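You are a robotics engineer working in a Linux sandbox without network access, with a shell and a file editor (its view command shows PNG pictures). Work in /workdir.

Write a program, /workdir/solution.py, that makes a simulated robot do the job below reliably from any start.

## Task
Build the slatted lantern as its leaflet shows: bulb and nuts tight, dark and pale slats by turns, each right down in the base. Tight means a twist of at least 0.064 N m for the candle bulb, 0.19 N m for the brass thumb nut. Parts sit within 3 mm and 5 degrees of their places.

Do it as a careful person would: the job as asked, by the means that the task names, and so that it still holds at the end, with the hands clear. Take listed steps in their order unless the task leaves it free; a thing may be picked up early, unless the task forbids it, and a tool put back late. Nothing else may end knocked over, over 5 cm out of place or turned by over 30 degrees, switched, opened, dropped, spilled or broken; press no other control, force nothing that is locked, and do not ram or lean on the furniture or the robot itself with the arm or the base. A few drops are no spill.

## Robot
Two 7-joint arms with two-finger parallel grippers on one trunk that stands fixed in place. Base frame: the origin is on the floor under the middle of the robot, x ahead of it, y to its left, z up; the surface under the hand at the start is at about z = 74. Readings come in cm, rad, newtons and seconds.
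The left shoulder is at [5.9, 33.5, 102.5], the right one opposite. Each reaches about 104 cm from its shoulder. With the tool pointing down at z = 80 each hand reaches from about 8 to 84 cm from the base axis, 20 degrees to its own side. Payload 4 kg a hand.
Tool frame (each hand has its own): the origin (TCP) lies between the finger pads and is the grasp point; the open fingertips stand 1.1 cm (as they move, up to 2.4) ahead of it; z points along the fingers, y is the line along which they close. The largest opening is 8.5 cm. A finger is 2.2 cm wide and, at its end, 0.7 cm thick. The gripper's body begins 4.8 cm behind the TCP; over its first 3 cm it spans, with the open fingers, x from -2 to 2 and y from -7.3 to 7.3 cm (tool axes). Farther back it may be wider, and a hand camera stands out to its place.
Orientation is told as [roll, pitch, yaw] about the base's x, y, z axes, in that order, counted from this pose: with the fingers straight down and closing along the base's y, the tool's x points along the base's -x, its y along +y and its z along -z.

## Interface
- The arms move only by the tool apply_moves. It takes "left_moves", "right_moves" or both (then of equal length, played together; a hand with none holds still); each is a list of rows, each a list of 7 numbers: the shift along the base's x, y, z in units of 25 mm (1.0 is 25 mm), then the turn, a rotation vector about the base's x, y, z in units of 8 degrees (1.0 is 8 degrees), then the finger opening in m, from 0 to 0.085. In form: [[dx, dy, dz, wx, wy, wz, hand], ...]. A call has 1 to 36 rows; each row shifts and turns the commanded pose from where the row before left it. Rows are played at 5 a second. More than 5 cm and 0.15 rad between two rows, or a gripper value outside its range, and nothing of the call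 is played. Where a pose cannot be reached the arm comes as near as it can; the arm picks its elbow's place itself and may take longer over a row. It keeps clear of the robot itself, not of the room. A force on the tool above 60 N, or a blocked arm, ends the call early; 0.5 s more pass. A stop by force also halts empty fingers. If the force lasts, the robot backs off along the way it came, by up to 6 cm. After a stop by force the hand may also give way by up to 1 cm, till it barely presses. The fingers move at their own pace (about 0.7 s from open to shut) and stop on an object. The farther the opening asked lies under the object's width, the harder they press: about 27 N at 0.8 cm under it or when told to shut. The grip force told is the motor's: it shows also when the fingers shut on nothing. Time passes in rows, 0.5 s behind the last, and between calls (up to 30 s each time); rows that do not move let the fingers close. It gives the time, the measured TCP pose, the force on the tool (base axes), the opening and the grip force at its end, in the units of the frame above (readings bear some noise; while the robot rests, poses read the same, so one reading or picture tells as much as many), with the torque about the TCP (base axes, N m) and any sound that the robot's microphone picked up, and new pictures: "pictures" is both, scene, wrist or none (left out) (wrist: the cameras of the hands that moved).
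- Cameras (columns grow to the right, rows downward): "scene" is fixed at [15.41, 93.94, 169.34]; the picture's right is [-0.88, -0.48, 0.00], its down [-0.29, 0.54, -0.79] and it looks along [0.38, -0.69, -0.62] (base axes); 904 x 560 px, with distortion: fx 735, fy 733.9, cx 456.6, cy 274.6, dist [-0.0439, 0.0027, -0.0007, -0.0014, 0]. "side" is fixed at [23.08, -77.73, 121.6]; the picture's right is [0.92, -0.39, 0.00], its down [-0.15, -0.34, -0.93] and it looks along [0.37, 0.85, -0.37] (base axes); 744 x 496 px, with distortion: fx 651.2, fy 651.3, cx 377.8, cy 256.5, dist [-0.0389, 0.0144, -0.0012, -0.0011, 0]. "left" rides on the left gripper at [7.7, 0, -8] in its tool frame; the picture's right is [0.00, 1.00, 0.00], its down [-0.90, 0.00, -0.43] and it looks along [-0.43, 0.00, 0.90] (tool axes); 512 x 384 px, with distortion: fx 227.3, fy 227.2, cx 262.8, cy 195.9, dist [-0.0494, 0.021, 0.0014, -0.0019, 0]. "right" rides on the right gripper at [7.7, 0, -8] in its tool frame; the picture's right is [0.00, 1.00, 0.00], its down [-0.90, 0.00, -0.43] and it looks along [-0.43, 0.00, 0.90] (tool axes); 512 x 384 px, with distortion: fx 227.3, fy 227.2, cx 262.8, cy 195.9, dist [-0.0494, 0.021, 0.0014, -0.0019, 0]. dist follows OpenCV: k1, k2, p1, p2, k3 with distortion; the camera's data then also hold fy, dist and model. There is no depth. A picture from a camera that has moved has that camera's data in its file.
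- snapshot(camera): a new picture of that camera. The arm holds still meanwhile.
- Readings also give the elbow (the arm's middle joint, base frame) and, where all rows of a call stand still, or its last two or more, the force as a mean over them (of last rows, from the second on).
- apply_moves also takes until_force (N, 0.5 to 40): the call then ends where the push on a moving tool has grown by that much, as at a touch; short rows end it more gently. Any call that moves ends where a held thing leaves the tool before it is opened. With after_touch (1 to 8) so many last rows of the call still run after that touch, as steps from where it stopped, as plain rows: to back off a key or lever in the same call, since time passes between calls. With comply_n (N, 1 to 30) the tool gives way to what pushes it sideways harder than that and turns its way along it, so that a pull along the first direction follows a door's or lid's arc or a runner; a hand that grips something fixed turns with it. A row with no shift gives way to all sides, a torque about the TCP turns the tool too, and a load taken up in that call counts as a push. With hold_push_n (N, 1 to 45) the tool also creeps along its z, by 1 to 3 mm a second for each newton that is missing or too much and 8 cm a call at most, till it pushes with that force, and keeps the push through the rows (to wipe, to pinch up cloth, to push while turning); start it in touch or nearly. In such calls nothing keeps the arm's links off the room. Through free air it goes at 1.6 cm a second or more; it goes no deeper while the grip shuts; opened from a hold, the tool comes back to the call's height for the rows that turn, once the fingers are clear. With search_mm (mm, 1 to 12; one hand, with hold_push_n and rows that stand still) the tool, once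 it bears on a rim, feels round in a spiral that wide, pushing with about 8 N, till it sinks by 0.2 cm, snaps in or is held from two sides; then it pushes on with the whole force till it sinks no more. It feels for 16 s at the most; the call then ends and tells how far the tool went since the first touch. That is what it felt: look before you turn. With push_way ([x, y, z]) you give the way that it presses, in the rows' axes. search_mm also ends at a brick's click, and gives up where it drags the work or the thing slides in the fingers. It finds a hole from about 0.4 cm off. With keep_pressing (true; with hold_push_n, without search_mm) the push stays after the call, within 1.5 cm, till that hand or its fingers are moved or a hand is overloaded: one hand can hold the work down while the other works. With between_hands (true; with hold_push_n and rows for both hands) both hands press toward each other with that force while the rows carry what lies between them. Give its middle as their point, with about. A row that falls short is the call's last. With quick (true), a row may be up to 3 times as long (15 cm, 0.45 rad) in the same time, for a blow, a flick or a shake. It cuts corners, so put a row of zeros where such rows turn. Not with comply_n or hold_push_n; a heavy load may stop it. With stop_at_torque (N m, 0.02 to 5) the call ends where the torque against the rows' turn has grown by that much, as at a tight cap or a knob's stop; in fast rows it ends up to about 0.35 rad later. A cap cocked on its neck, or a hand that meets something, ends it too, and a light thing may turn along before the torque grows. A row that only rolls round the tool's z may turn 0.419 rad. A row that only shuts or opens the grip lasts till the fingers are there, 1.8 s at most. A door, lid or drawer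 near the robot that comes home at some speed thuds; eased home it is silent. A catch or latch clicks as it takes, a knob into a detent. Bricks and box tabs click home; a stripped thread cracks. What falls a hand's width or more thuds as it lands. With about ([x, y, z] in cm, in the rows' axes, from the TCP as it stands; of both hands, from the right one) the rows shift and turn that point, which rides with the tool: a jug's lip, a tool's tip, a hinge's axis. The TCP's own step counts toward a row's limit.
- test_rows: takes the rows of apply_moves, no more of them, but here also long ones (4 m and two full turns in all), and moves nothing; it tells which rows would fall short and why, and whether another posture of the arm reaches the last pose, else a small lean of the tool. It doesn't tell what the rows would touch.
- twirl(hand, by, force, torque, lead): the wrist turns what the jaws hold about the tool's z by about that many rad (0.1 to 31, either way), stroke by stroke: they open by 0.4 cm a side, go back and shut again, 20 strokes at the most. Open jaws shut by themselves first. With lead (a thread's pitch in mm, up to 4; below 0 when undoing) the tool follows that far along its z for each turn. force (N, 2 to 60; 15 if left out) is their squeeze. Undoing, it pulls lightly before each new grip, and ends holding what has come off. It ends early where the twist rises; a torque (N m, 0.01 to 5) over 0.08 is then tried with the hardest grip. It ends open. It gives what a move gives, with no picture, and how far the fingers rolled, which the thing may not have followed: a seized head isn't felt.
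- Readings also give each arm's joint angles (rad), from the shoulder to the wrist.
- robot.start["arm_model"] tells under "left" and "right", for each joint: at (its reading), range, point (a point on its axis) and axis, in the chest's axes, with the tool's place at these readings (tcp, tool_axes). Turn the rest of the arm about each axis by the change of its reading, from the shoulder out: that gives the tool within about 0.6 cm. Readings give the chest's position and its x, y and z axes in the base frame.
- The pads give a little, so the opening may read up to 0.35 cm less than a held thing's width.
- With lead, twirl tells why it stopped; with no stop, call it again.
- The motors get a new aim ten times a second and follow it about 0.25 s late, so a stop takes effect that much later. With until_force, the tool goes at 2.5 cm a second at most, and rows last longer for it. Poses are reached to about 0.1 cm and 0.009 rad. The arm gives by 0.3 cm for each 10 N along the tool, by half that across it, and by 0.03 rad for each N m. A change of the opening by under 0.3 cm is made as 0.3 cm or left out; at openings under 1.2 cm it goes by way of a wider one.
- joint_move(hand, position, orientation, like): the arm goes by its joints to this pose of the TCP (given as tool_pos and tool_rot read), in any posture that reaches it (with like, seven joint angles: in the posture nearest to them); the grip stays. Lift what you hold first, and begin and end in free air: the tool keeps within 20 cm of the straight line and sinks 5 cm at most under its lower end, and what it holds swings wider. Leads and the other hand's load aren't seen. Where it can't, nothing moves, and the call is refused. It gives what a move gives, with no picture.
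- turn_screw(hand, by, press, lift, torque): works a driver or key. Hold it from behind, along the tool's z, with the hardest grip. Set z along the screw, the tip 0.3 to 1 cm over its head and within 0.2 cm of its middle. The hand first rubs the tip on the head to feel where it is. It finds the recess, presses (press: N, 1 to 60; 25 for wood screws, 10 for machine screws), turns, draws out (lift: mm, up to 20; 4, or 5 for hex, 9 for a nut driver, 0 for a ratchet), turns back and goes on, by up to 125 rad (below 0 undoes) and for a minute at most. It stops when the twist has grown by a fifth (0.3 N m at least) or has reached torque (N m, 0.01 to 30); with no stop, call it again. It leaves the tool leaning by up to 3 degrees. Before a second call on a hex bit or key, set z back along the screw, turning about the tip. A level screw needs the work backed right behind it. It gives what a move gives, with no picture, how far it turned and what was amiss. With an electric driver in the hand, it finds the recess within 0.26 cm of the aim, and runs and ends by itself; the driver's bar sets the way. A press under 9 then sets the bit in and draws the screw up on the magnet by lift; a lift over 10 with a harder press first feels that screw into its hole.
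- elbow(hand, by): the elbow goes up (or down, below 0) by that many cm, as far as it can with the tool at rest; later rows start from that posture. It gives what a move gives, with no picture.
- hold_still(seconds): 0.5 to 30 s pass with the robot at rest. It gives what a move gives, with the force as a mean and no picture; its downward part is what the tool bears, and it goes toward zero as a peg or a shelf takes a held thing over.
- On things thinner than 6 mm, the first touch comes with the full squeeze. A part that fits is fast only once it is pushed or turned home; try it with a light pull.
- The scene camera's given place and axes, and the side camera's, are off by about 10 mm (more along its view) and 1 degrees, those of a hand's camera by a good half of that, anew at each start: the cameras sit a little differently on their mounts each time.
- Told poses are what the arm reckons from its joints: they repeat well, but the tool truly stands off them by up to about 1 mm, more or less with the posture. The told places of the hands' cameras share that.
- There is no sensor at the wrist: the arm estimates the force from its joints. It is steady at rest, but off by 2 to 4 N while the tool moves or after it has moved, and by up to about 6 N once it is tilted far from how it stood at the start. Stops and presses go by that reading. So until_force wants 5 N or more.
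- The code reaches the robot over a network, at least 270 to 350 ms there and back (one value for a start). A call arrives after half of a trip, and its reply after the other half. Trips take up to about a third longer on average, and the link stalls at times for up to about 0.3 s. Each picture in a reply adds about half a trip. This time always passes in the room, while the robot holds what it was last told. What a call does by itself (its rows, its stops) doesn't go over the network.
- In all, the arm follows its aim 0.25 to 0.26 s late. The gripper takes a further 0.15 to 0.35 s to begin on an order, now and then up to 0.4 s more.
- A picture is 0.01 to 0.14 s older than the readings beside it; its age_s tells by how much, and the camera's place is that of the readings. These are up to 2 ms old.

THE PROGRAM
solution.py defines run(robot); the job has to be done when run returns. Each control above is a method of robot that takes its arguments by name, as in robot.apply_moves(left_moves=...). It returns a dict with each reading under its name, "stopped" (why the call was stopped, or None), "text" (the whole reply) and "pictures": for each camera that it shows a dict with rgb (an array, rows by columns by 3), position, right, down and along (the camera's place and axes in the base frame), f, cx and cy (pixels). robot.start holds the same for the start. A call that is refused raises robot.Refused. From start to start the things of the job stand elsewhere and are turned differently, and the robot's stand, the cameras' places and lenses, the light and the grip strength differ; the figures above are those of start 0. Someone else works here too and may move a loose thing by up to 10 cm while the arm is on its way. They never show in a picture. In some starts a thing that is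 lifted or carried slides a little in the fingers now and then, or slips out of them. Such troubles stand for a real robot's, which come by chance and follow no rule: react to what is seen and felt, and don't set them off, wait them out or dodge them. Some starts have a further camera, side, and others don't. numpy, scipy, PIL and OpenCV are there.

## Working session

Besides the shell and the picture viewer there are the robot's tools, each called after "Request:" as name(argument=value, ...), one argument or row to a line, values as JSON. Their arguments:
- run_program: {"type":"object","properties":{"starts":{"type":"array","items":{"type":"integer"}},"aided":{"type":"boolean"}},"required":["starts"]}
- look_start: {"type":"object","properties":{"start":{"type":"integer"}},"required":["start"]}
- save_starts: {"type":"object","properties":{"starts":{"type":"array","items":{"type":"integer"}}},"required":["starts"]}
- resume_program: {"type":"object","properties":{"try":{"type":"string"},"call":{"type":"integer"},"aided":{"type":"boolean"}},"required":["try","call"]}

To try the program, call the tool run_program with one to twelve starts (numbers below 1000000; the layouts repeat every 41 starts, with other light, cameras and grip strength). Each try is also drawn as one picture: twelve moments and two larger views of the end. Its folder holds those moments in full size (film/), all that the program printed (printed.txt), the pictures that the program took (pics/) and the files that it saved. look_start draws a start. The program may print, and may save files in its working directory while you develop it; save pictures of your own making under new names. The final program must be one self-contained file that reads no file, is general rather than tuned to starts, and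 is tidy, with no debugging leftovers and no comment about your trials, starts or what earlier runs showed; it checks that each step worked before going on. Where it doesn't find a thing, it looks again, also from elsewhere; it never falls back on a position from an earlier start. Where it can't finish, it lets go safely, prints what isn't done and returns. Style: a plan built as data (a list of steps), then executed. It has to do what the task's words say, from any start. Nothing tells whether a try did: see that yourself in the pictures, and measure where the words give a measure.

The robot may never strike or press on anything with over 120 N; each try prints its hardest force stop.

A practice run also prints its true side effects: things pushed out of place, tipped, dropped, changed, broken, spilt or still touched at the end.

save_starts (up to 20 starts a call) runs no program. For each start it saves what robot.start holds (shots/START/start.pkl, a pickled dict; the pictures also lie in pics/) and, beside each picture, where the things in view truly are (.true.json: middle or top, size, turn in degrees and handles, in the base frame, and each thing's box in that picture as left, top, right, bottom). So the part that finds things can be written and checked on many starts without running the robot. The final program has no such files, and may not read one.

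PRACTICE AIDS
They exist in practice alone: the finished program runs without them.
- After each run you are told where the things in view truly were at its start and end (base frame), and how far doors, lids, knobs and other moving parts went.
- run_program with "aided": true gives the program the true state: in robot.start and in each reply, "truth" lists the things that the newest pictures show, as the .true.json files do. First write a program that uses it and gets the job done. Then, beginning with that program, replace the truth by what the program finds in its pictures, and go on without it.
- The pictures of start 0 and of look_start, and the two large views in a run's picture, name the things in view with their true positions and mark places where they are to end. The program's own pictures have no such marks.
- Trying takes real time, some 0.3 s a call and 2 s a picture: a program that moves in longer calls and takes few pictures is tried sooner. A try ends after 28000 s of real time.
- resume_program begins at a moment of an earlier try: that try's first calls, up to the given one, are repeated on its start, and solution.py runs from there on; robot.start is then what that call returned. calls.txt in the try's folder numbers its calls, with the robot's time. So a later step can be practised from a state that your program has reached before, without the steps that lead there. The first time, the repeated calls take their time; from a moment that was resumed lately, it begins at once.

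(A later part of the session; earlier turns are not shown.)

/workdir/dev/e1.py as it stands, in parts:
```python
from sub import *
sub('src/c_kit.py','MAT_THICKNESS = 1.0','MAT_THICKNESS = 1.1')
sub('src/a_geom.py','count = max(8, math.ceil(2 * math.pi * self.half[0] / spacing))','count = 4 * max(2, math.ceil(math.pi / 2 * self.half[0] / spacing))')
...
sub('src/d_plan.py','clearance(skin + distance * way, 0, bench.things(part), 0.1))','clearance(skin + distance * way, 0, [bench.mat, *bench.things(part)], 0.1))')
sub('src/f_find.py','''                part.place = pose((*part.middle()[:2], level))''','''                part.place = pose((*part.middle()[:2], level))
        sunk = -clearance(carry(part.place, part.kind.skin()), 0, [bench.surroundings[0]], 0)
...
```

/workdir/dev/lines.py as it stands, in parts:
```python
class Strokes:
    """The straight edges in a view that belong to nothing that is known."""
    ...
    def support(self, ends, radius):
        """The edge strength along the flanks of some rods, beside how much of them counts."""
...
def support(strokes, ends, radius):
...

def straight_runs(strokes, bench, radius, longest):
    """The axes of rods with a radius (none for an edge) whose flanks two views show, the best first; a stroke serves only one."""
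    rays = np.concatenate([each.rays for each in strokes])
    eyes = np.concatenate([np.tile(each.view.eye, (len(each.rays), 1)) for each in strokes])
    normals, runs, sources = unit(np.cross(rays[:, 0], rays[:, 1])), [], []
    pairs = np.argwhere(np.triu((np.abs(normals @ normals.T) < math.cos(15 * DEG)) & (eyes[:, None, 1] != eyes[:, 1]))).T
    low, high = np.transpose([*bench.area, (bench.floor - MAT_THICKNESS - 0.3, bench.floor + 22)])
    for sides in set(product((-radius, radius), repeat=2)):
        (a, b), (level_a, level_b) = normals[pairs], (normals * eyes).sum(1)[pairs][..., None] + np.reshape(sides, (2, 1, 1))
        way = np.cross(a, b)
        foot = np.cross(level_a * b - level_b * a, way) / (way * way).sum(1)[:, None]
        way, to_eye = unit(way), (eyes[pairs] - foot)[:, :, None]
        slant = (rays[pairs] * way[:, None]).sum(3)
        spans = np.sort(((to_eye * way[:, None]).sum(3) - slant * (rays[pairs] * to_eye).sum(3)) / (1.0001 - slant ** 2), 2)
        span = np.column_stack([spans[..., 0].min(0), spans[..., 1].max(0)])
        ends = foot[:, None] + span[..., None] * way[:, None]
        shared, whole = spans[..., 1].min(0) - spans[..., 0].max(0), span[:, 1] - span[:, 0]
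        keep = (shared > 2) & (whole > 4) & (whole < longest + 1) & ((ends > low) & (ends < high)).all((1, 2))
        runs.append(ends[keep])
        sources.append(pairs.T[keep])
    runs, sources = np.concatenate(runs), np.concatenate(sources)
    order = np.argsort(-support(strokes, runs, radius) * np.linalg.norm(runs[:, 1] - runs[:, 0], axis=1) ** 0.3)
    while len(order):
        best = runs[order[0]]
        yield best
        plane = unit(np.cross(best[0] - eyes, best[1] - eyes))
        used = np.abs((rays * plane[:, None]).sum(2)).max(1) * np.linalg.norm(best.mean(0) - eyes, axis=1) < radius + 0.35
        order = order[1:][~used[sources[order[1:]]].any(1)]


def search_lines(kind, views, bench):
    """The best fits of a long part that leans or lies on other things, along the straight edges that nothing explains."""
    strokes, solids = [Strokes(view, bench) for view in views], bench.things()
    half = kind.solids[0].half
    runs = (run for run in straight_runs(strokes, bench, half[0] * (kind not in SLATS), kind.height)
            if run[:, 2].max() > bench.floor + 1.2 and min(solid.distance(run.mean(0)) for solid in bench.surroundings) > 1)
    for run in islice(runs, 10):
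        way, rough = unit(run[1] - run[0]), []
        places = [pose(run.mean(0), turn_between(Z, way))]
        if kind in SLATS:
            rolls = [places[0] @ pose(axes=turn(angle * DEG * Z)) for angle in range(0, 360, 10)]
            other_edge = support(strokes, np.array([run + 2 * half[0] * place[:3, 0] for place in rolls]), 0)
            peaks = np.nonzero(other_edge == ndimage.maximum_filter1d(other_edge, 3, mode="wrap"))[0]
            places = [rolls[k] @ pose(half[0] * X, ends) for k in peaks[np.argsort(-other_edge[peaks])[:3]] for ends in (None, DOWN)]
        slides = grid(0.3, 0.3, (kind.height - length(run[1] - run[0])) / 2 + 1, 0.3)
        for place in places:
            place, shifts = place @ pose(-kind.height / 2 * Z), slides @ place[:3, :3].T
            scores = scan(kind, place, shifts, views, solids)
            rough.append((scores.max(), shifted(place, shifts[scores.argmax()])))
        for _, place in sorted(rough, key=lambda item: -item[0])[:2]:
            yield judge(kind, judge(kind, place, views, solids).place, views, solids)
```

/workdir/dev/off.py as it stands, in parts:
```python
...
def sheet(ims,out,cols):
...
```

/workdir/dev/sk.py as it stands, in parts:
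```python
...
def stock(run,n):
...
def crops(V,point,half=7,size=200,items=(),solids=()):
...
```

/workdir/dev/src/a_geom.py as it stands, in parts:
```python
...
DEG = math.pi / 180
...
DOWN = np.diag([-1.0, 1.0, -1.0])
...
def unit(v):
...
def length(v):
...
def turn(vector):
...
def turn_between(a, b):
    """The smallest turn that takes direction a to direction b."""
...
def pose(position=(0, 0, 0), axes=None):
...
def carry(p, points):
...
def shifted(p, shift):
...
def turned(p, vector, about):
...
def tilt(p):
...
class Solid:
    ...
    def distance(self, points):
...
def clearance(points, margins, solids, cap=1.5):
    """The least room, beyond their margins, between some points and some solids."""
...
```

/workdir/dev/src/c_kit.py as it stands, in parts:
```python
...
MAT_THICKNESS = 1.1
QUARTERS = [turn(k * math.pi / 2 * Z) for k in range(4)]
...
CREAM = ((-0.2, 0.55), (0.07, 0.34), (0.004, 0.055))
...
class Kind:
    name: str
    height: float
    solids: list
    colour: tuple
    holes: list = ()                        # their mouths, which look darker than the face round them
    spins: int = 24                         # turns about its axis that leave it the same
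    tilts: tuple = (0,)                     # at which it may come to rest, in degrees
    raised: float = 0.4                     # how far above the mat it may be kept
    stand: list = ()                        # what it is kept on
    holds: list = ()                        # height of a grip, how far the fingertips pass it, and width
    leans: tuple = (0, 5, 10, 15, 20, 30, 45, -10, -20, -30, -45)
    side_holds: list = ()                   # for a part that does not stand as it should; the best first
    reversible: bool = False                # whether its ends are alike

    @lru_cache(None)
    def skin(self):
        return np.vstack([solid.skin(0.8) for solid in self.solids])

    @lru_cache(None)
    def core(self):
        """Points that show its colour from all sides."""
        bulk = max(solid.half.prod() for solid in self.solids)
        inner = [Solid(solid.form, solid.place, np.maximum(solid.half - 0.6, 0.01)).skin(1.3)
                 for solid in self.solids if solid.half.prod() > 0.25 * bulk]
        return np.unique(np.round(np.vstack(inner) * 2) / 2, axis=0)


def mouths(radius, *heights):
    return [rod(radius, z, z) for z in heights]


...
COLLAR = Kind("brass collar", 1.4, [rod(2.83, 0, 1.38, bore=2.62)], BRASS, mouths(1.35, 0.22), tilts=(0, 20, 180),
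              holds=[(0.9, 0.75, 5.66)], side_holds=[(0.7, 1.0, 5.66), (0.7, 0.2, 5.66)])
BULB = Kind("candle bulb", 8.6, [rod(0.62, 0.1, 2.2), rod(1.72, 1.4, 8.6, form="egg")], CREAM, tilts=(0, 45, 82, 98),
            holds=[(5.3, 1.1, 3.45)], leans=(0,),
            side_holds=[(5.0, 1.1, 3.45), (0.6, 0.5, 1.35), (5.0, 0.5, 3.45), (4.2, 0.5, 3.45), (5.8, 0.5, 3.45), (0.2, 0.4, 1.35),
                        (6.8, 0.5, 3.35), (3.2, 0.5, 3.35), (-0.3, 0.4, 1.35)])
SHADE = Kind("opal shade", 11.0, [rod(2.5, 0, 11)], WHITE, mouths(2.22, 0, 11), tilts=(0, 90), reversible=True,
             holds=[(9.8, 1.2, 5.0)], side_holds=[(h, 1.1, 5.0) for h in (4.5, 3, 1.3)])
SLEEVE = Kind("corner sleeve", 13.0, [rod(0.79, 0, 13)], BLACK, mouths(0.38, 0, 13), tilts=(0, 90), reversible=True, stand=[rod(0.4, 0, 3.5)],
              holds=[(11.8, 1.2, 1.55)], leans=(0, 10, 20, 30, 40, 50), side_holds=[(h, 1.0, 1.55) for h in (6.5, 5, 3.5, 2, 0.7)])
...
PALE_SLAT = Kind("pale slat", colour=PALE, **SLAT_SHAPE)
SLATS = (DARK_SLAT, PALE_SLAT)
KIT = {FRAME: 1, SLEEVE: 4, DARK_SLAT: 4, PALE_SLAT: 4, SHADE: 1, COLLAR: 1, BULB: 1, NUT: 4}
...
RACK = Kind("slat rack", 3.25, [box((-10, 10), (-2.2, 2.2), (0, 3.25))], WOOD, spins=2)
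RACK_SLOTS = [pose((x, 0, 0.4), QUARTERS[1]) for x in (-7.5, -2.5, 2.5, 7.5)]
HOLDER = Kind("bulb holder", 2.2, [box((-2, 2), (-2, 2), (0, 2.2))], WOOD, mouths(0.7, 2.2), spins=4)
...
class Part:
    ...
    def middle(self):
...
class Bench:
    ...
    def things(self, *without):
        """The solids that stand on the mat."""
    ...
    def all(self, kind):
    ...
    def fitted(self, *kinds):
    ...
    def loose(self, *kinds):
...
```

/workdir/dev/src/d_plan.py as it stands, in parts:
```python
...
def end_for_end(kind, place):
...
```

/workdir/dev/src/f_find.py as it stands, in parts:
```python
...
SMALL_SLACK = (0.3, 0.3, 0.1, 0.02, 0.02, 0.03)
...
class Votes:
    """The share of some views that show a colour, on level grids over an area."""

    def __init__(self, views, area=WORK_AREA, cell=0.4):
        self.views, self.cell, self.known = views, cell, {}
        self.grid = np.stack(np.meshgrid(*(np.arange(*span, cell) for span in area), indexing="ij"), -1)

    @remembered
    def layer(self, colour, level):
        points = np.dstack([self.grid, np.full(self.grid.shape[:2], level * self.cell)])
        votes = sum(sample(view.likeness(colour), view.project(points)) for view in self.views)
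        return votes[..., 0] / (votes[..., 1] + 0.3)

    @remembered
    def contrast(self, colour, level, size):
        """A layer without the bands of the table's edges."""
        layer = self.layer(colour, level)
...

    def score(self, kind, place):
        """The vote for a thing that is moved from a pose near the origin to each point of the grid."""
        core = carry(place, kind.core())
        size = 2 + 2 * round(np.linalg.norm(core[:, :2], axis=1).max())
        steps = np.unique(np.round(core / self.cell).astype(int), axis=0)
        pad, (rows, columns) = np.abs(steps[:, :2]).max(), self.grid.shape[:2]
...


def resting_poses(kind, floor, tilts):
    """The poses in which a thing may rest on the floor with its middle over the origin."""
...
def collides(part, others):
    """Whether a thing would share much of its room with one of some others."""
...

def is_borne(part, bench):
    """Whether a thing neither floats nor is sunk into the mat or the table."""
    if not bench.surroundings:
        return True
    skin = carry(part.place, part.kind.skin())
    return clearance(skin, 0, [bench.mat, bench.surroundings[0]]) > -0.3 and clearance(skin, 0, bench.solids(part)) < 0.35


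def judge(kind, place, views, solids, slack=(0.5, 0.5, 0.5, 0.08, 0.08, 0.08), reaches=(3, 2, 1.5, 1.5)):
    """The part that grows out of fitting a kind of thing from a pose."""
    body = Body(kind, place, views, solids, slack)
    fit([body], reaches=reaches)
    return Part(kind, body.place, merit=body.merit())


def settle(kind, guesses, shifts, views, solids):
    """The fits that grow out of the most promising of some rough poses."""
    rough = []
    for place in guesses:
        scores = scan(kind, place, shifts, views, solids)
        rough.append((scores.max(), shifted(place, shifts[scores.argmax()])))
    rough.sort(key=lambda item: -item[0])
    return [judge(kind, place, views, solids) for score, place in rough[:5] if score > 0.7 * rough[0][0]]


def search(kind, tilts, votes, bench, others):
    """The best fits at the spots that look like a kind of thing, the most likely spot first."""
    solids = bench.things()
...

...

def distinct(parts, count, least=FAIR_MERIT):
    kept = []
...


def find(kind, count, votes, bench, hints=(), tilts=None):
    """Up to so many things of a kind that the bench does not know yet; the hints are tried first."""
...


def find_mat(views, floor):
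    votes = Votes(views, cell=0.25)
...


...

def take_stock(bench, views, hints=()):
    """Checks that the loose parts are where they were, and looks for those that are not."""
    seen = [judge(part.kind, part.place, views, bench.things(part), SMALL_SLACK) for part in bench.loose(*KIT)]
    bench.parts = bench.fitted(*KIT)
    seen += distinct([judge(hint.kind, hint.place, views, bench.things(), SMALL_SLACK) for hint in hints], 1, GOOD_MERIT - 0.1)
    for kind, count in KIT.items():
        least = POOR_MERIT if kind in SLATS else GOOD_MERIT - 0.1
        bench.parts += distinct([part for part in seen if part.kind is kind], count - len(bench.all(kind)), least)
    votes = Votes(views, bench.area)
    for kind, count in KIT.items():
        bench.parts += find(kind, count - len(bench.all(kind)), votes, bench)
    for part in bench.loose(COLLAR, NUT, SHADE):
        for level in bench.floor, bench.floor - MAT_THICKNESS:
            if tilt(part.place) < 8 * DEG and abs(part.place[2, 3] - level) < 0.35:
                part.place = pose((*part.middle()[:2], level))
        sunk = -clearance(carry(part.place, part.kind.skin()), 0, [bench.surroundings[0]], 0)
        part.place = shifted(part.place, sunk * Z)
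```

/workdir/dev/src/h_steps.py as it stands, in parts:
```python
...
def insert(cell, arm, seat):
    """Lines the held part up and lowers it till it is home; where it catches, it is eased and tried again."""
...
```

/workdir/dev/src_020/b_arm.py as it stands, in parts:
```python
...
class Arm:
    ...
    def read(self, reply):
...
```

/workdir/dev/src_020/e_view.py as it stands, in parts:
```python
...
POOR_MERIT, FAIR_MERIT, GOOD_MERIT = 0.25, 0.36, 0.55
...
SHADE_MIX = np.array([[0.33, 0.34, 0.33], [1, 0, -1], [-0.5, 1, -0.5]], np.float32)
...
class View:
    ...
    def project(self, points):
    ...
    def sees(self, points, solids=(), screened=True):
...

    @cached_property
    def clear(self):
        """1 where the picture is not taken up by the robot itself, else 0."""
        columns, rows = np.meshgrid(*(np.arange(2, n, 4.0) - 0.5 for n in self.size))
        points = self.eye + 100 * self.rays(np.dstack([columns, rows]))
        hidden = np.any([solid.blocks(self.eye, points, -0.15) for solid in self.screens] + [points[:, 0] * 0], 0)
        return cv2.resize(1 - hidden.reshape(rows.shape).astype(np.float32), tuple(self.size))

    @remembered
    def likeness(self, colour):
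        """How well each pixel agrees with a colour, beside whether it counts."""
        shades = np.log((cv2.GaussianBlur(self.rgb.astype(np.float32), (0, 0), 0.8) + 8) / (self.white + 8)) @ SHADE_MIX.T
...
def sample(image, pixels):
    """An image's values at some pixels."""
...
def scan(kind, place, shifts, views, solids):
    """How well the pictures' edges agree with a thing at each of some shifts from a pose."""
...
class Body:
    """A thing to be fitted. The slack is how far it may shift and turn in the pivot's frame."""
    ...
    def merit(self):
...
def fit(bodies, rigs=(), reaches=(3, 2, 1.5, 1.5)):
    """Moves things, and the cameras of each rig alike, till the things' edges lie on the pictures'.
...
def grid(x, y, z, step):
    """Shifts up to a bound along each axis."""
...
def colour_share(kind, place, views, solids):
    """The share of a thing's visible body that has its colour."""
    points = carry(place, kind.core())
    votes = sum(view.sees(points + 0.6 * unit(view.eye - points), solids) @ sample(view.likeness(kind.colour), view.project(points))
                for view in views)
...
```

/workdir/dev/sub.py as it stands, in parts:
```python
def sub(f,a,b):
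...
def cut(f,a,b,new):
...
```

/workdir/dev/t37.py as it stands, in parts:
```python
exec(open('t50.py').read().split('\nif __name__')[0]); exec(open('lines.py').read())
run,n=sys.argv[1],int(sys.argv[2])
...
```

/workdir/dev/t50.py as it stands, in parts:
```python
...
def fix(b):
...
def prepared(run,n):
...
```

```bash
cd /workdir/dev; export OMP_NUM_THREADS=1; cat > t53.py <<'E'
exec(open('t50.py').read().split('\nif __name__')[0])
ims=[]
for n in 21,47:
    c,V,h=stock('017_start22',n); b=c.bench; fix(b); votes=Votes(V,b.area)
    places=list(resting_poses(BULB,b.floor,BULB.tilts))
    scores=np.array([np.maximum(*(votes.score(BULB,shifted(p,z*Z)) for z in (-MAT_THICKNESS,BULB.raised/2))) for p in places]).max(0)
    L=votes.layer(CREAM,round(77/.4)); C=votes.contrast(CREAM,round(77/.4),8)
    i,j=np.unravel_index(np.linalg.norm(votes.grid-(51.6,-1.5),axis=2).argmin(),L.shape); print(scores[i-6:i+7:2,j-6:j+7:2],np.sort(scores[scores==ndimage.maximum_filter(scores,7)])[::-1][:45])
    for A in L,C,scores: ims.append(Image.fromarray((np.clip(A,0,1)*255).astype(np.uint8)).resize((A.shape[1]*3,A.shape[0]*3)).convert('RGB'))
sheet([ims[k] for k in (0,3,1,4,2,5)],'a.png',2)
E
python t53.py
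```

```text
[[0.14 0.17 0.2  0.21 0.2  0.18 0.12]
 [0.16 0.21 0.29 0.34 0.27 0.18 0.14]
 [0.17 0.24 0.31 0.36 0.29 0.21 0.14]
 [0.19 0.24 0.33 0.34 0.31 0.21 0.15]
 [0.15 0.2  0.26 0.27 0.25 0.17 0.14]
 [0.07 0.11 0.16 0.16 0.17 0.12 0.11]
 [0.05 0.04 0.06 0.04 0.05 0.04 0.07]] [0.37 0.27 0.25 0.22 0.22 0.21 0.2  0.18 0.17 0.16 0.16 0.14 0.14 0.14 0.14 0.14 0.14 0.14 0.13 0.13 0.13 0.13 0.13 0.12 0.12 0.12 0.12 0.12 0.11 0.11 0.11 0.11 0.11 0.11 0.11 0.09 0.09 0.09 0.08
 0.08 0.08 0.08 0.08 0.08 0.07]
[[0.12 0.17 0.21 0.23 0.2  0.15 0.12]
 [0.15 0.2  0.28 0.32 0.28 0.17 0.17]
 [0.17 0.24 0.31 0.35 0.31 0.21 0.18]
 [0.18 0.24 0.32 0.35 0.31 0.21 0.2 ]
 [0.17 0.22 0.27 0.27 0.25 0.17 0.15]
 [0.08 0.11 0.14 0.14 0.15 0.11 0.09]
 [0.02 0.03 0.03 0.04 0.05 0.05 0.04]] [0.35 0.27 0.23 0.23 0.21 0.2  0.19 0.18 0.18 0.17 0.17 0.17 0.16 0.16 0.16 0.15 0.15 0.15 0.14 0.14 0.13 0.13 0.13 0.13 0.13 0.13 0.12 0.12 0.11 0.11 0.11 0.11 0.11 0.11 0.1  0.1  0.1  0.1  0.1
 0.09 0.09 0.08 0.08 0.08 0.08]
```

View /workdir/v/a.png

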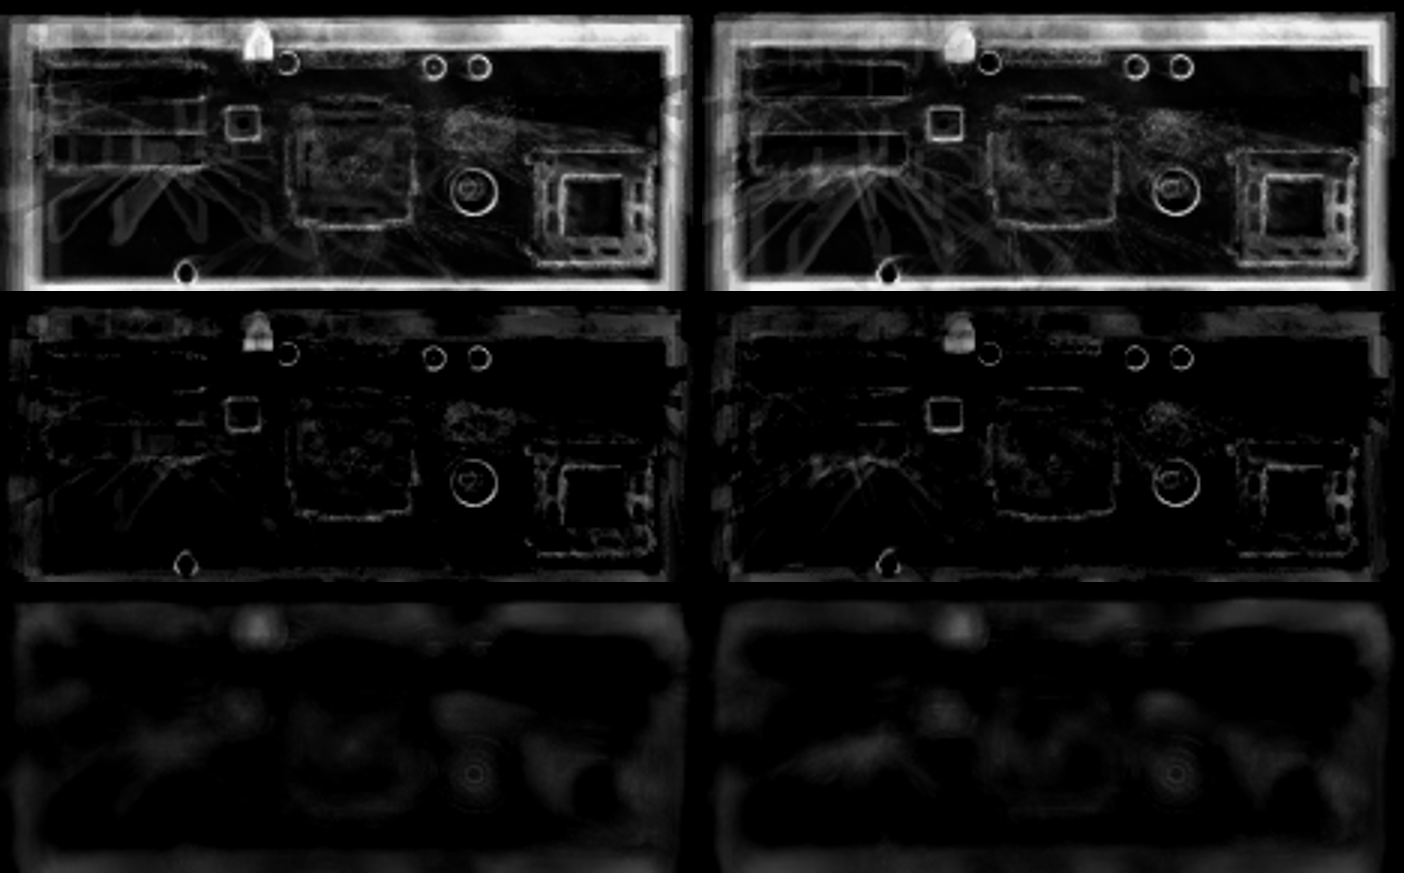

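```bash
cd /workdir/dev; export OMP_NUM_THREADS=1; cp -r src src_021a; cat > e3.py <<'E'
from sub import *
f='src/c_kit.py'
sub(f,'''    reversible: bool = False                # whether its ends are alike
''','''    reversible: bool = False                # whether its ends are alike
    white_foot: float = 0.0                 # up to this height it is paler than its colour
''')
sub(f,'''        """Points that show its colour from all sides."""
''','''        """Points inside it that can be made out from all sides."""
''')
sub(f,'''        return np.unique(np.round(np.vstack(inner) * 2) / 2, axis=0)
''','''        return np.unique(np.round(np.vstack(inner) * 2) / 2, axis=0)

    def tinted(self):
        """Points that show its colour."""
        return self.core()[self.core()[:, 2] >= self.white_foot] if self.white_foot else self.core()
''')
sub(f,"holds=[(5.3, 1.1, 3.45)], leans=(0,),","white_foot=3.5, holds=[(5.3, 1.1, 3.45)], leans=(0,),")
f='src/e_view.py'
sub(f,'''    @remembered
    def likeness(self, colour):
        """How well each pixel agrees with a colour, beside whether it counts."""
        shades = np.log((cv2.GaussianBlur(self.rgb.astype(np.float32), (0, 0), 0.8) + 8) / (self.white + 8)) @ SHADE_MIX.T
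        low, high = np.transpose(colour)
        outside = np.maximum(np.maximum(low - shades, shades - high), 0) / (0.12, 0.035, 0.008)
''','''    @cached_property
    def shades(self):
        """Each pixel's colour against the mat's."""
        return np.log((cv2.GaussianBlur(self.rgb.astype(np.float32), (0, 0), 0.8) + 8) / (self.white + 8)) @ SHADE_MIX.T

    @remembered
    def likeness(self, colour):
        """How well each pixel agrees with a colour, beside whether it counts."""
        low, high = np.transpose(colour)
        outside = np.maximum(np.maximum(low - self.shades, self.shades - high), 0) / (0.12, 0.035, 0.008)
''')
sub(f,"    points = carry(place, kind.core())\n    votes = sum(","    points = carry(place, kind.tinted())\n    votes = sum(")
f='src/f_find.py'
sub(f,"        core = carry(place, kind.core())\n","        core = carry(place, kind.tinted())\n")
cut(f,"def is_borne(","def judge(",'''def is_borne(part, bench):
    """Whether a thing neither floats nor is sunk into the mat or the table, nor a slanting slat into a rack."""
    if not bench.surroundings:
        return True
    skin = carry(part.place, part.kind.skin())
    in_rack = -clearance(skin, 0, [solid for rack in bench.all(RACK) for solid in rack.solids()])
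    return (clearance(skin, 0, [bench.mat, bench.surroundings[0]]) > -0.3 and clearance(skin, 0, bench.solids(part)) < 0.35
            and (in_rack - 0.4) * tilt(part.place) < 0.25)


def is_end_for_end(part, views, solids):
    """Whether a lying thing with a white foot looks whiter at its other end."""
    if not part.kind.white_foot or abs(part.place[2, 2]) > 0.5:
        return False
    points = carry(part.place, np.outer((0.8, 1.9), part.kind.white_foot * Z))
    warmth = [sample(view.shades, view.project(points))[:, 1] for view in views if view.sees(points, solids).all()]
    return len(warmth) > 0 and np.median(np.diff(warmth)) < -0.03


def is_plausible(part, views, bench):
    """Whether a thing can be where it was fitted. The bars on which the frame was kept look like pale slats."""
    on_stand = part.kind is PALE_SLAT and any(solid.distance(part.middle()) < 1.5 for solid in bench.surroundings[2:])
    return (is_borne(part, bench) and not on_stand and not collides(part, bench.parts + bench.fixtures)
            and not is_end_for_end(part, views, bench.things()))


''')
cut(f,"def search(kind","def distinct(",'''def search(kind, tilts, votes, bench):
    """The best fits at the spots that look like a kind of thing, the most likely spot first."""
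    solids, others = bench.things(), bench.parts + bench.fixtures
    places = list(resting_poses(kind, bench.floor, tilts))
    scores = np.array([np.maximum(*(votes.score(kind, shifted(place, z * Z)) for z in (-MAT_THICKNESS, kind.raised / 2)))
                       for place in places])
    best = scores.max(0)

    def best_fit(guesses, spot, reach):
        on_mat = bench.mat is not None and bench.mat.distance(np.array([*spot[:2], bench.floor])) < 0.01
        heights = np.arange(-0.3 if on_mat else -MAT_THICKNESS - 0.2, kind.raised + 0.1, 0.3)
        shifts = np.array(list(product(*[np.arange(-reach, reach + 0.1, 0.25)] * 2, heights)))
        fits = settle(kind, [place for place in guesses if not collides(Part(kind, place), others)], shifts, votes.views, solids)
        if kind.white_foot:
            about = kind.core().mean(0)
            fits = [judge(kind, turned(part.place, math.pi * Z, carry(part.place, about)), votes.views, solids)
                    if is_end_for_end(part, votes.views, solids) else part for part in fits]
        return max((part for part in fits if is_plausible(part, votes.views, bench)), key=lambda part: part.merit, default=None)

    peaks = np.argwhere((best == ndimage.maximum_filter(best, 7)) & (best > 0.05))
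    for i, j in sorted(peaks, key=lambda peak: -best[tuple(peak)])[:40]:
        near = np.s_[max(i - 2, 0):i + 3, max(j - 2, 0):j + 3]
        local = scores[(slice(None), *near)].reshape(len(places), -1)
        spots = votes.grid[near].reshape(-1, 2)[local.argmax(1)]
        order = [k for k in np.argsort(-local.max(1)) if local[k].max() > 0.6 * best[i, j]]
        most = 20 if kind is BULB else 8
        order = order[:most] + [k for k in order[most:] if abs(places[k][2, 2]) > 0.99][:2]
        part = best_fit([shifted(places[k], (*spots[k], 0)) for k in order], votes.grid[i, j], 1.0)
        if part and len(tilts) > 2 and 0.2 < part.merit < 0.65:
            spot = carry(part.place, kind.core().mean(0)) * (1, 1, 0)
            again = best_fit([shifted(place, spot) for place in places], spot, 0.5)
            part = again if again and again.merit > part.merit else part
        if part:
            yield part


def search_racks(kind, views, bench):
    """The best fits of a slat that stands in an empty slot of a rack, or leans out of it."""
    for rack, slot in product(bench.all(RACK), RACK_SLOTS):
        mouth, guesses = rack.place @ slot @ pose(SLOT_DEPTH * Z), []
        if not any(solid.distance(mouth[:3, 3]) < 0.3 for slat in bench.loose(*SLATS) for solid in slat.solids()):
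            for axis, angle in product((X, Y), np.arange(-35, 36, 2.5) * DEG):
                guesses.append(mouth @ pose(axes=turn(angle * axis)) @ pose(-min(0.2 / (abs(angle) + 0.01), SLOT_DEPTH) * Z))
            fits = settle(kind, guesses, grid(0.25, 0.25, 0.5, 0.25), views, bench.things())
            yield from (part for part in fits if is_plausible(part, views, bench))


''')
sub('src/c_kit.py',"RACK_SLOTS = [pose((x, 0, 0.4), QUARTERS[1]) for x in (-7.5, -2.5, 2.5, 7.5)]","SLOT_DEPTH = 2.85\nRACK_SLOTS = [pose((x, 0, RACK.height - SLOT_DEPTH), QUARTERS[1]) for x in (-7.5, -2.5, 2.5, 7.5)]")
L=open('lines.py').read()
L=L[:L.index('def search_lines')].replace('def straight_runs(strokes, bench, radius, longest)','def straight_runs(strokes, bench, radius, longest)')+'''def search_lines(kind, views, bench):
    """The best fits of a long part that leans or lies on other things, along the straight edges that nothing explains."""
    strokes, solids, half_width = [Strokes(view, bench) for view in views], bench.things(), kind.solids[0].half[0]
    runs = (run for run in straight_runs(strokes, bench, half_width * (kind not in SLATS), kind.height)
            if run[:, 2].max() > bench.floor + 1.2 and min(solid.distance(run.mean(0)) for solid in bench.surroundings) > 1.5)
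    for run in islice(runs, 10):
        places, rough = [pose(run.mean(0), turn_between(Z, unit(run[1] - run[0])))], []
        if kind in SLATS:
            rolls = [places[0] @ pose(axes=turn(angle * DEG * Z)) for angle in range(0, 360, 10)]
            other_edge = support(strokes, np.array([run + 2 * half_width * place[:3, 0] for place in rolls]), 0)
            peaks = np.nonzero(other_edge == ndimage.maximum_filter1d(other_edge, 3, mode="wrap"))[0]
            places = [rolls[k] @ pose(half_width * X, ends) for k in peaks[np.argsort(-other_edge[peaks])[:3]] for ends in (None, DOWN)]
        slides = grid(0.3, 0.3, (kind.height - length(run[1] - run[0])) / 2 + 1, 0.3)
        for place in places:
            place, shifts = place @ pose(-kind.height / 2 * Z), slides @ place[:3, :3].T
            scores = scan(kind, place, shifts, views, solids)
            rough.append((scores.max(), shifted(place, shifts[scores.argmax()])))
        for _, place in sorted(rough, key=lambda item: -item[0])[:2]:
            part = judge(kind, judge(kind, place, views, solids).place, views, solids)
            if is_plausible(part, views, bench):
                yield part


'''
sub(f,"def distinct(",L+"def distinct(")
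cut(f,"def find(kind","def find_mat(",'''def gather(count, sources, enough):
    """The best fits, up to a count, from as many sources as it takes for all of them to have enough merit."""
    parts = []
    for source in sources:
        if len(distinct(parts, count, enough)) == count:
            break
        for part in source:
            parts.append(part)
            if not isinstance(source, list) and len(distinct(parts, count, GOOD_MERIT)) == count:
                break
    return distinct(parts, count)


def find(kind, count, votes, bench, hints=(), tilts=None):
    """Up to so many things of a kind that the bench does not know yet; the hints are tried first."""
    hinted = [judge(kind, place, votes.views, bench.things(), SMALL_SLACK)
              for place in hints if not collides(Part(kind, place), bench.parts + bench.fixtures)]
    return gather(count, [hinted, islice(search(kind, tilts or kind.tilts, votes, bench), 2 * count + 4)], FAIR_MERIT)


def find_astray(kind, count, votes, bench, doubtful):
    """Up to so many parts of a kind, however they have come to rest; they vie with some doubtful fits."""
    groups = [kind.tilts[1:]] if kind in SLATS else [kind.tilts[:1], kind.tilts[1:]] if len(kind.tilts) == 2 else [kind.tilts]
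    sources = [islice(search(kind, tilts, votes, bench), 2 * count + 4) for tilts in groups]
    if kind in SLATS:
        sources.insert(0, search_racks(kind, votes.views, bench))
    if kind in (*SLATS, SLEEVE, SHADE):
        sources.append(search_lines(kind, votes.views, bench))
    return gather(count, [doubtful, *sources], GOOD_MERIT)


''')
cut(f,"def take_stock(","    for part in bench.loose(COLLAR",'''def take_stock(bench, views, hints=()):
    """Checks that the loose parts are where they were, and looks for those that are not."""
    seen = [judge(part.kind, part.place, views, bench.things(part), SMALL_SLACK) for part in bench.loose(*KIT)]
    bench.parts = bench.fitted(*KIT)
    for hint in hints:
        rises = [shifted(hint.place, rise * Z) for rise in (0, 1.5)[:1 + (hint.kind in SLATS)]]
        guesses = [turned(place, swing, hint.middle() + 5 * Z) for place in rises for swing in grid(4 * DEG, 4 * DEG, 0, 2 * DEG)]
        fits = [judge(hint.kind, hint.place, views, bench.things(), SMALL_SLACK)]
        seen += distinct(fits + (settle(hint.kind, guesses, grid(0.2, 0.2, 0.2, 0.2), views, bench.things()) if hint.kind in SLATS else []),
                         1, GOOD_MERIT - 0.1)
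    for kind, count in KIT.items():
        least = POOR_MERIT if kind in SLATS else GOOD_MERIT - 0.1
        bench.parts += distinct([part for part in seen if part.kind is kind], count - len(bench.all(kind)), least)
    votes = Votes(views, bench.area)
    for kind, count in KIT.items():
        doubtful = [part for part in seen if part.kind is kind and not collides(part, bench.parts)]
        bench.parts += find_astray(kind, count - len(bench.all(kind)), votes, bench, doubtful)
''')
E
python e3.py; rm -f cache/found_*; (timeout 570 python t50.py 018_start4 018_start16 > /tmp/a1.txt 2>&1 &); timeout 570 python t50.py 018_start17 018_start18 > /tmp/a2.txt 2>&1; wait; sleep 20; cut -c1-420 /tmp/a1.txt /tmp/a2.txt
```

```text
018_start4 186 cpu 6 nuts 4 ok dark slat tilt 90 err 0.32 merit 0.58
018_start4 221 cpu 4 nuts 4 
018_start4 258 cpu 18 nuts 4 ok dark slat tilt 91 err 0.28 merit 0.61 | ok dark slat tilt 77 err 0.18 merit 0.61
018_start4 295 cpu 28 nuts 4 ok pale slat tilt 90 err 0.38 merit 0.72
018_start4 330 cpu 21 nuts 4 ok dark slat tilt 90 err 0.23 merit 0.57 | ok dark slat tilt 77 err 0.13 merit 0.61
018_start4 370 cpu 5 nuts 4 ok pale slat tilt 90 err 0.44 merit 0.75 | ok pale slat tilt 4 err 0.14 merit 0.61
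018_start4 398 cpu 4 nuts 4 ok pale slat tilt 90 err 0.46 merit 0.76 | ok pale slat tilt 4 err 0.17 merit 0.61
018_start4 434 cpu 32 nuts 4 ok pale slat tilt 90 err 0.46 merit 0.77 | ok pale slat tilt 4 err 0.15 merit 0.61 | FALSE pale slat [84.33 -8.18 76.52] tilt 90 merit 0.59
018_start16 189 cpu 6 nuts 4 
018_start16 224 cpu 3 nuts 4 
018_start16 259 cpu 3 nuts 4 
018_start16 295 cpu 6 nuts 4 ok pale slat tilt 19 err 0.12 merit 0.69
018_start16 330 cpu 3 nuts 4 
018_start16 386 cpu 10 nuts 4 ok dark slat tilt 28 err 0.32 merit 0.65
018_start16 422 cpu 18 nuts 4 MISS pale slat [59.8, -24.9, 78.6] tilt 90 yaw -28.0 | ok pale slat tilt 19 err 0.15 merit 0.71 | FALSE pale slat [ 61.01 -22.46  78.81] tilt 92 merit 0.61
018_start17 181 cpu 6 nuts 4 
018_start17 243 cpu 9 nuts 4 ok dark slat tilt 90 err 0.04 merit 0.84
018_start17 280 cpu 25 nuts 4 MISS pale slat [64.2, 2.9, 86.4] tilt 1 yaw -2.0 | FALSE pale slat [84.36 -9.81 76.55] tilt 88 merit 0.52
018_start17 317 cpu 4 nuts 4 MISS pale slat [64.2, 2.9, 86.4] tilt 1 yaw -2.0 | ok dark slat tilt 90 err 0.04 merit 0.80 | FALSE pale slat [84.32 -9.89 76.45] tilt 88 merit 0.47
018_start17 357 cpu 4 nuts 4 MISS pale slat [64.2, 2.9, 86.4] tilt 1 yaw -2.0 | ok pale slat tilt 4 err 0.15 merit 0.62 | FALSE pale slat [84.38 -9.91 76.42] tilt 88 merit 0.52
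018_start17 392 cpu 3 nuts 4 MISS pale slat [64.2, 2.9, 86.4] tilt 1 yaw -2.0 | ok dark slat tilt 90 err 0.06 merit 0.84 | FALSE pale slat [84.43 -9.96 76.4 ] tilt 88 merit 0.52
018_start17 428 cpu 30 nuts 4 MISS pale slat [64.2, 2.9, 86.4] tilt 1 yaw -2.0 | ok pale slat tilt 4 err 0.12 merit 0.51 | FALSE pale slat [ 84.35 -10.04  76.35] tilt 88 merit 0.48 | ok pale slat tilt 17 err 0.71 merit 0.47
018_start18 182 cpu 5 nuts 4 ok dark slat tilt 18 err 0.22 merit 0.55
018_start18 217 cpu 8 nuts 4 ok pale slat tilt 80 err 0.24 merit 0.88
018_start18 253 cpu 10 nuts 4 ok dark slat tilt 20 err 0.29 merit 0.59 | ok dark slat tilt 90 err 0.11 merit 0.59
018_start18 289 cpu 33 nuts 4 ok pale slat tilt 79 err 0.19 merit 0.82 | ok pale slat tilt 90 err 0.07 merit 0.71
018_start18 324 cpu 27 nuts 4 ok dark slat tilt 91 err 0.11 merit 0.64 | ok dark slat tilt 20 err 0.34 merit 0.59 | ok dark slat tilt 11 err 0.03 merit 0.40
018_start18 379 cpu 4 nuts 4 ok dark slat tilt 12 err 0.12 merit 0.64 | ok dark slat tilt 90 err 0.13 merit 0.60 | ok dark slat tilt 20 err 0.32 merit 0.58
018_start18 416 cpu 33 nuts 4 ok pale slat tilt 79 err 0.20 merit 0.81 | ok pale slat tilt 90 err 0.08 merit 0.69 | FALSE pale slat [73.81  3.2  93.94] tilt 97 merit 0.37
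```

```bash
cd /workdir/dev; export OMP_NUM_THREADS=1; cat > t54.py <<'E'
exec(open('t50.py').read().split('\nif __name__')[0])
c,V,h=prepared('018_start16',422); b=c.bench; take_stock(b,V,h)
p=[p for p in b.loose(PALE_SLAT) if tilt(p.place)>1][0]; b.parts.remove(p)
for flip in 0,1:
  for s in np.arange(-4,4.1,1):
    pl=(end_for_end(p.kind,p.place) if flip else p.place)@pose(s*Z); body=Body(p.kind,pl,V,b.things(),(0.5,0.5,0.5,.08,.08,.08)); fit([body]); q=Part(p.kind,body.place)
    print(flip,s,q.middle(),'scan %.3f agr %.2f merit %.2f'%(scan(p.kind,pl,np.zeros((1,3)),V,b.things())[0],body.agreement,body.merit()),is_plausible(q,V,b))
sheet(crops(V,p.middle(),12,380,[(p.kind,p.place)],b.things())[-8:],'a.png',4)
E
python t54.py
```

```text
0 -4.0 [ 59.2  -25.84  78.92] scan 0.519 agr 0.59 merit 0.59 True
0 -3.0 [ 59.75 -24.8   78.84] scan 0.637 agr 0.74 merit 0.74 True
0 -2.0 [ 60.   -24.31  78.85] scan 0.618 agr 0.69 merit 0.69 True
0 -1.0 [ 60.58 -23.25  78.81] scan 0.602 agr 0.63 merit 0.63 True
0 0.0 [ 61.   -22.45  78.78] scan 0.605 agr 0.61 merit 0.61 True
0 1.0 [ 61.43 -21.64  78.78] scan 0.573 agr 0.59 merit 0.59 True
0 2.0 [ 61.95 -20.64  78.78] scan 0.546 agr 0.57 merit 0.57 True
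0 3.0 [ 62.45 -19.71  78.73] scan 0.518 agr 0.55 merit 0.55 True
0 4.0 [ 62.82 -18.98  78.74] scan 0.483 agr 0.52 merit 0.52 True
1 -4.0 [ 62.86 -18.94  78.75] scan 0.421 agr 0.46 merit 0.46 True
1 -3.0 [ 62.44 -19.71  78.76] scan 0.455 agr 0.48 merit 0.48 True
1 -2.0 [ 61.91 -20.73  78.77] scan 0.479 agr 0.51 merit 0.51 True
1 -1.0 [ 61.43 -21.65  78.79] scan 0.512 agr 0.53 merit 0.53 True
1 0.0 [ 61.02 -22.4   78.8 ] scan 0.549 agr 0.56 merit 0.56 True
1 1.0 [ 60.46 -23.46  78.82] scan 0.558 agr 0.58 merit 0.58 True
1 2.0 [ 60.04 -24.26  78.88] scan 0.583 agr 0.61 merit 0.61 True
1 3.0 [ 59.73 -24.84  78.88] scan 0.611 agr 0.63 merit 0.63 True
1 4.0 [ 59.16 -25.91  78.93] scan 0.561 agr 0.60 merit 0.60 True
```

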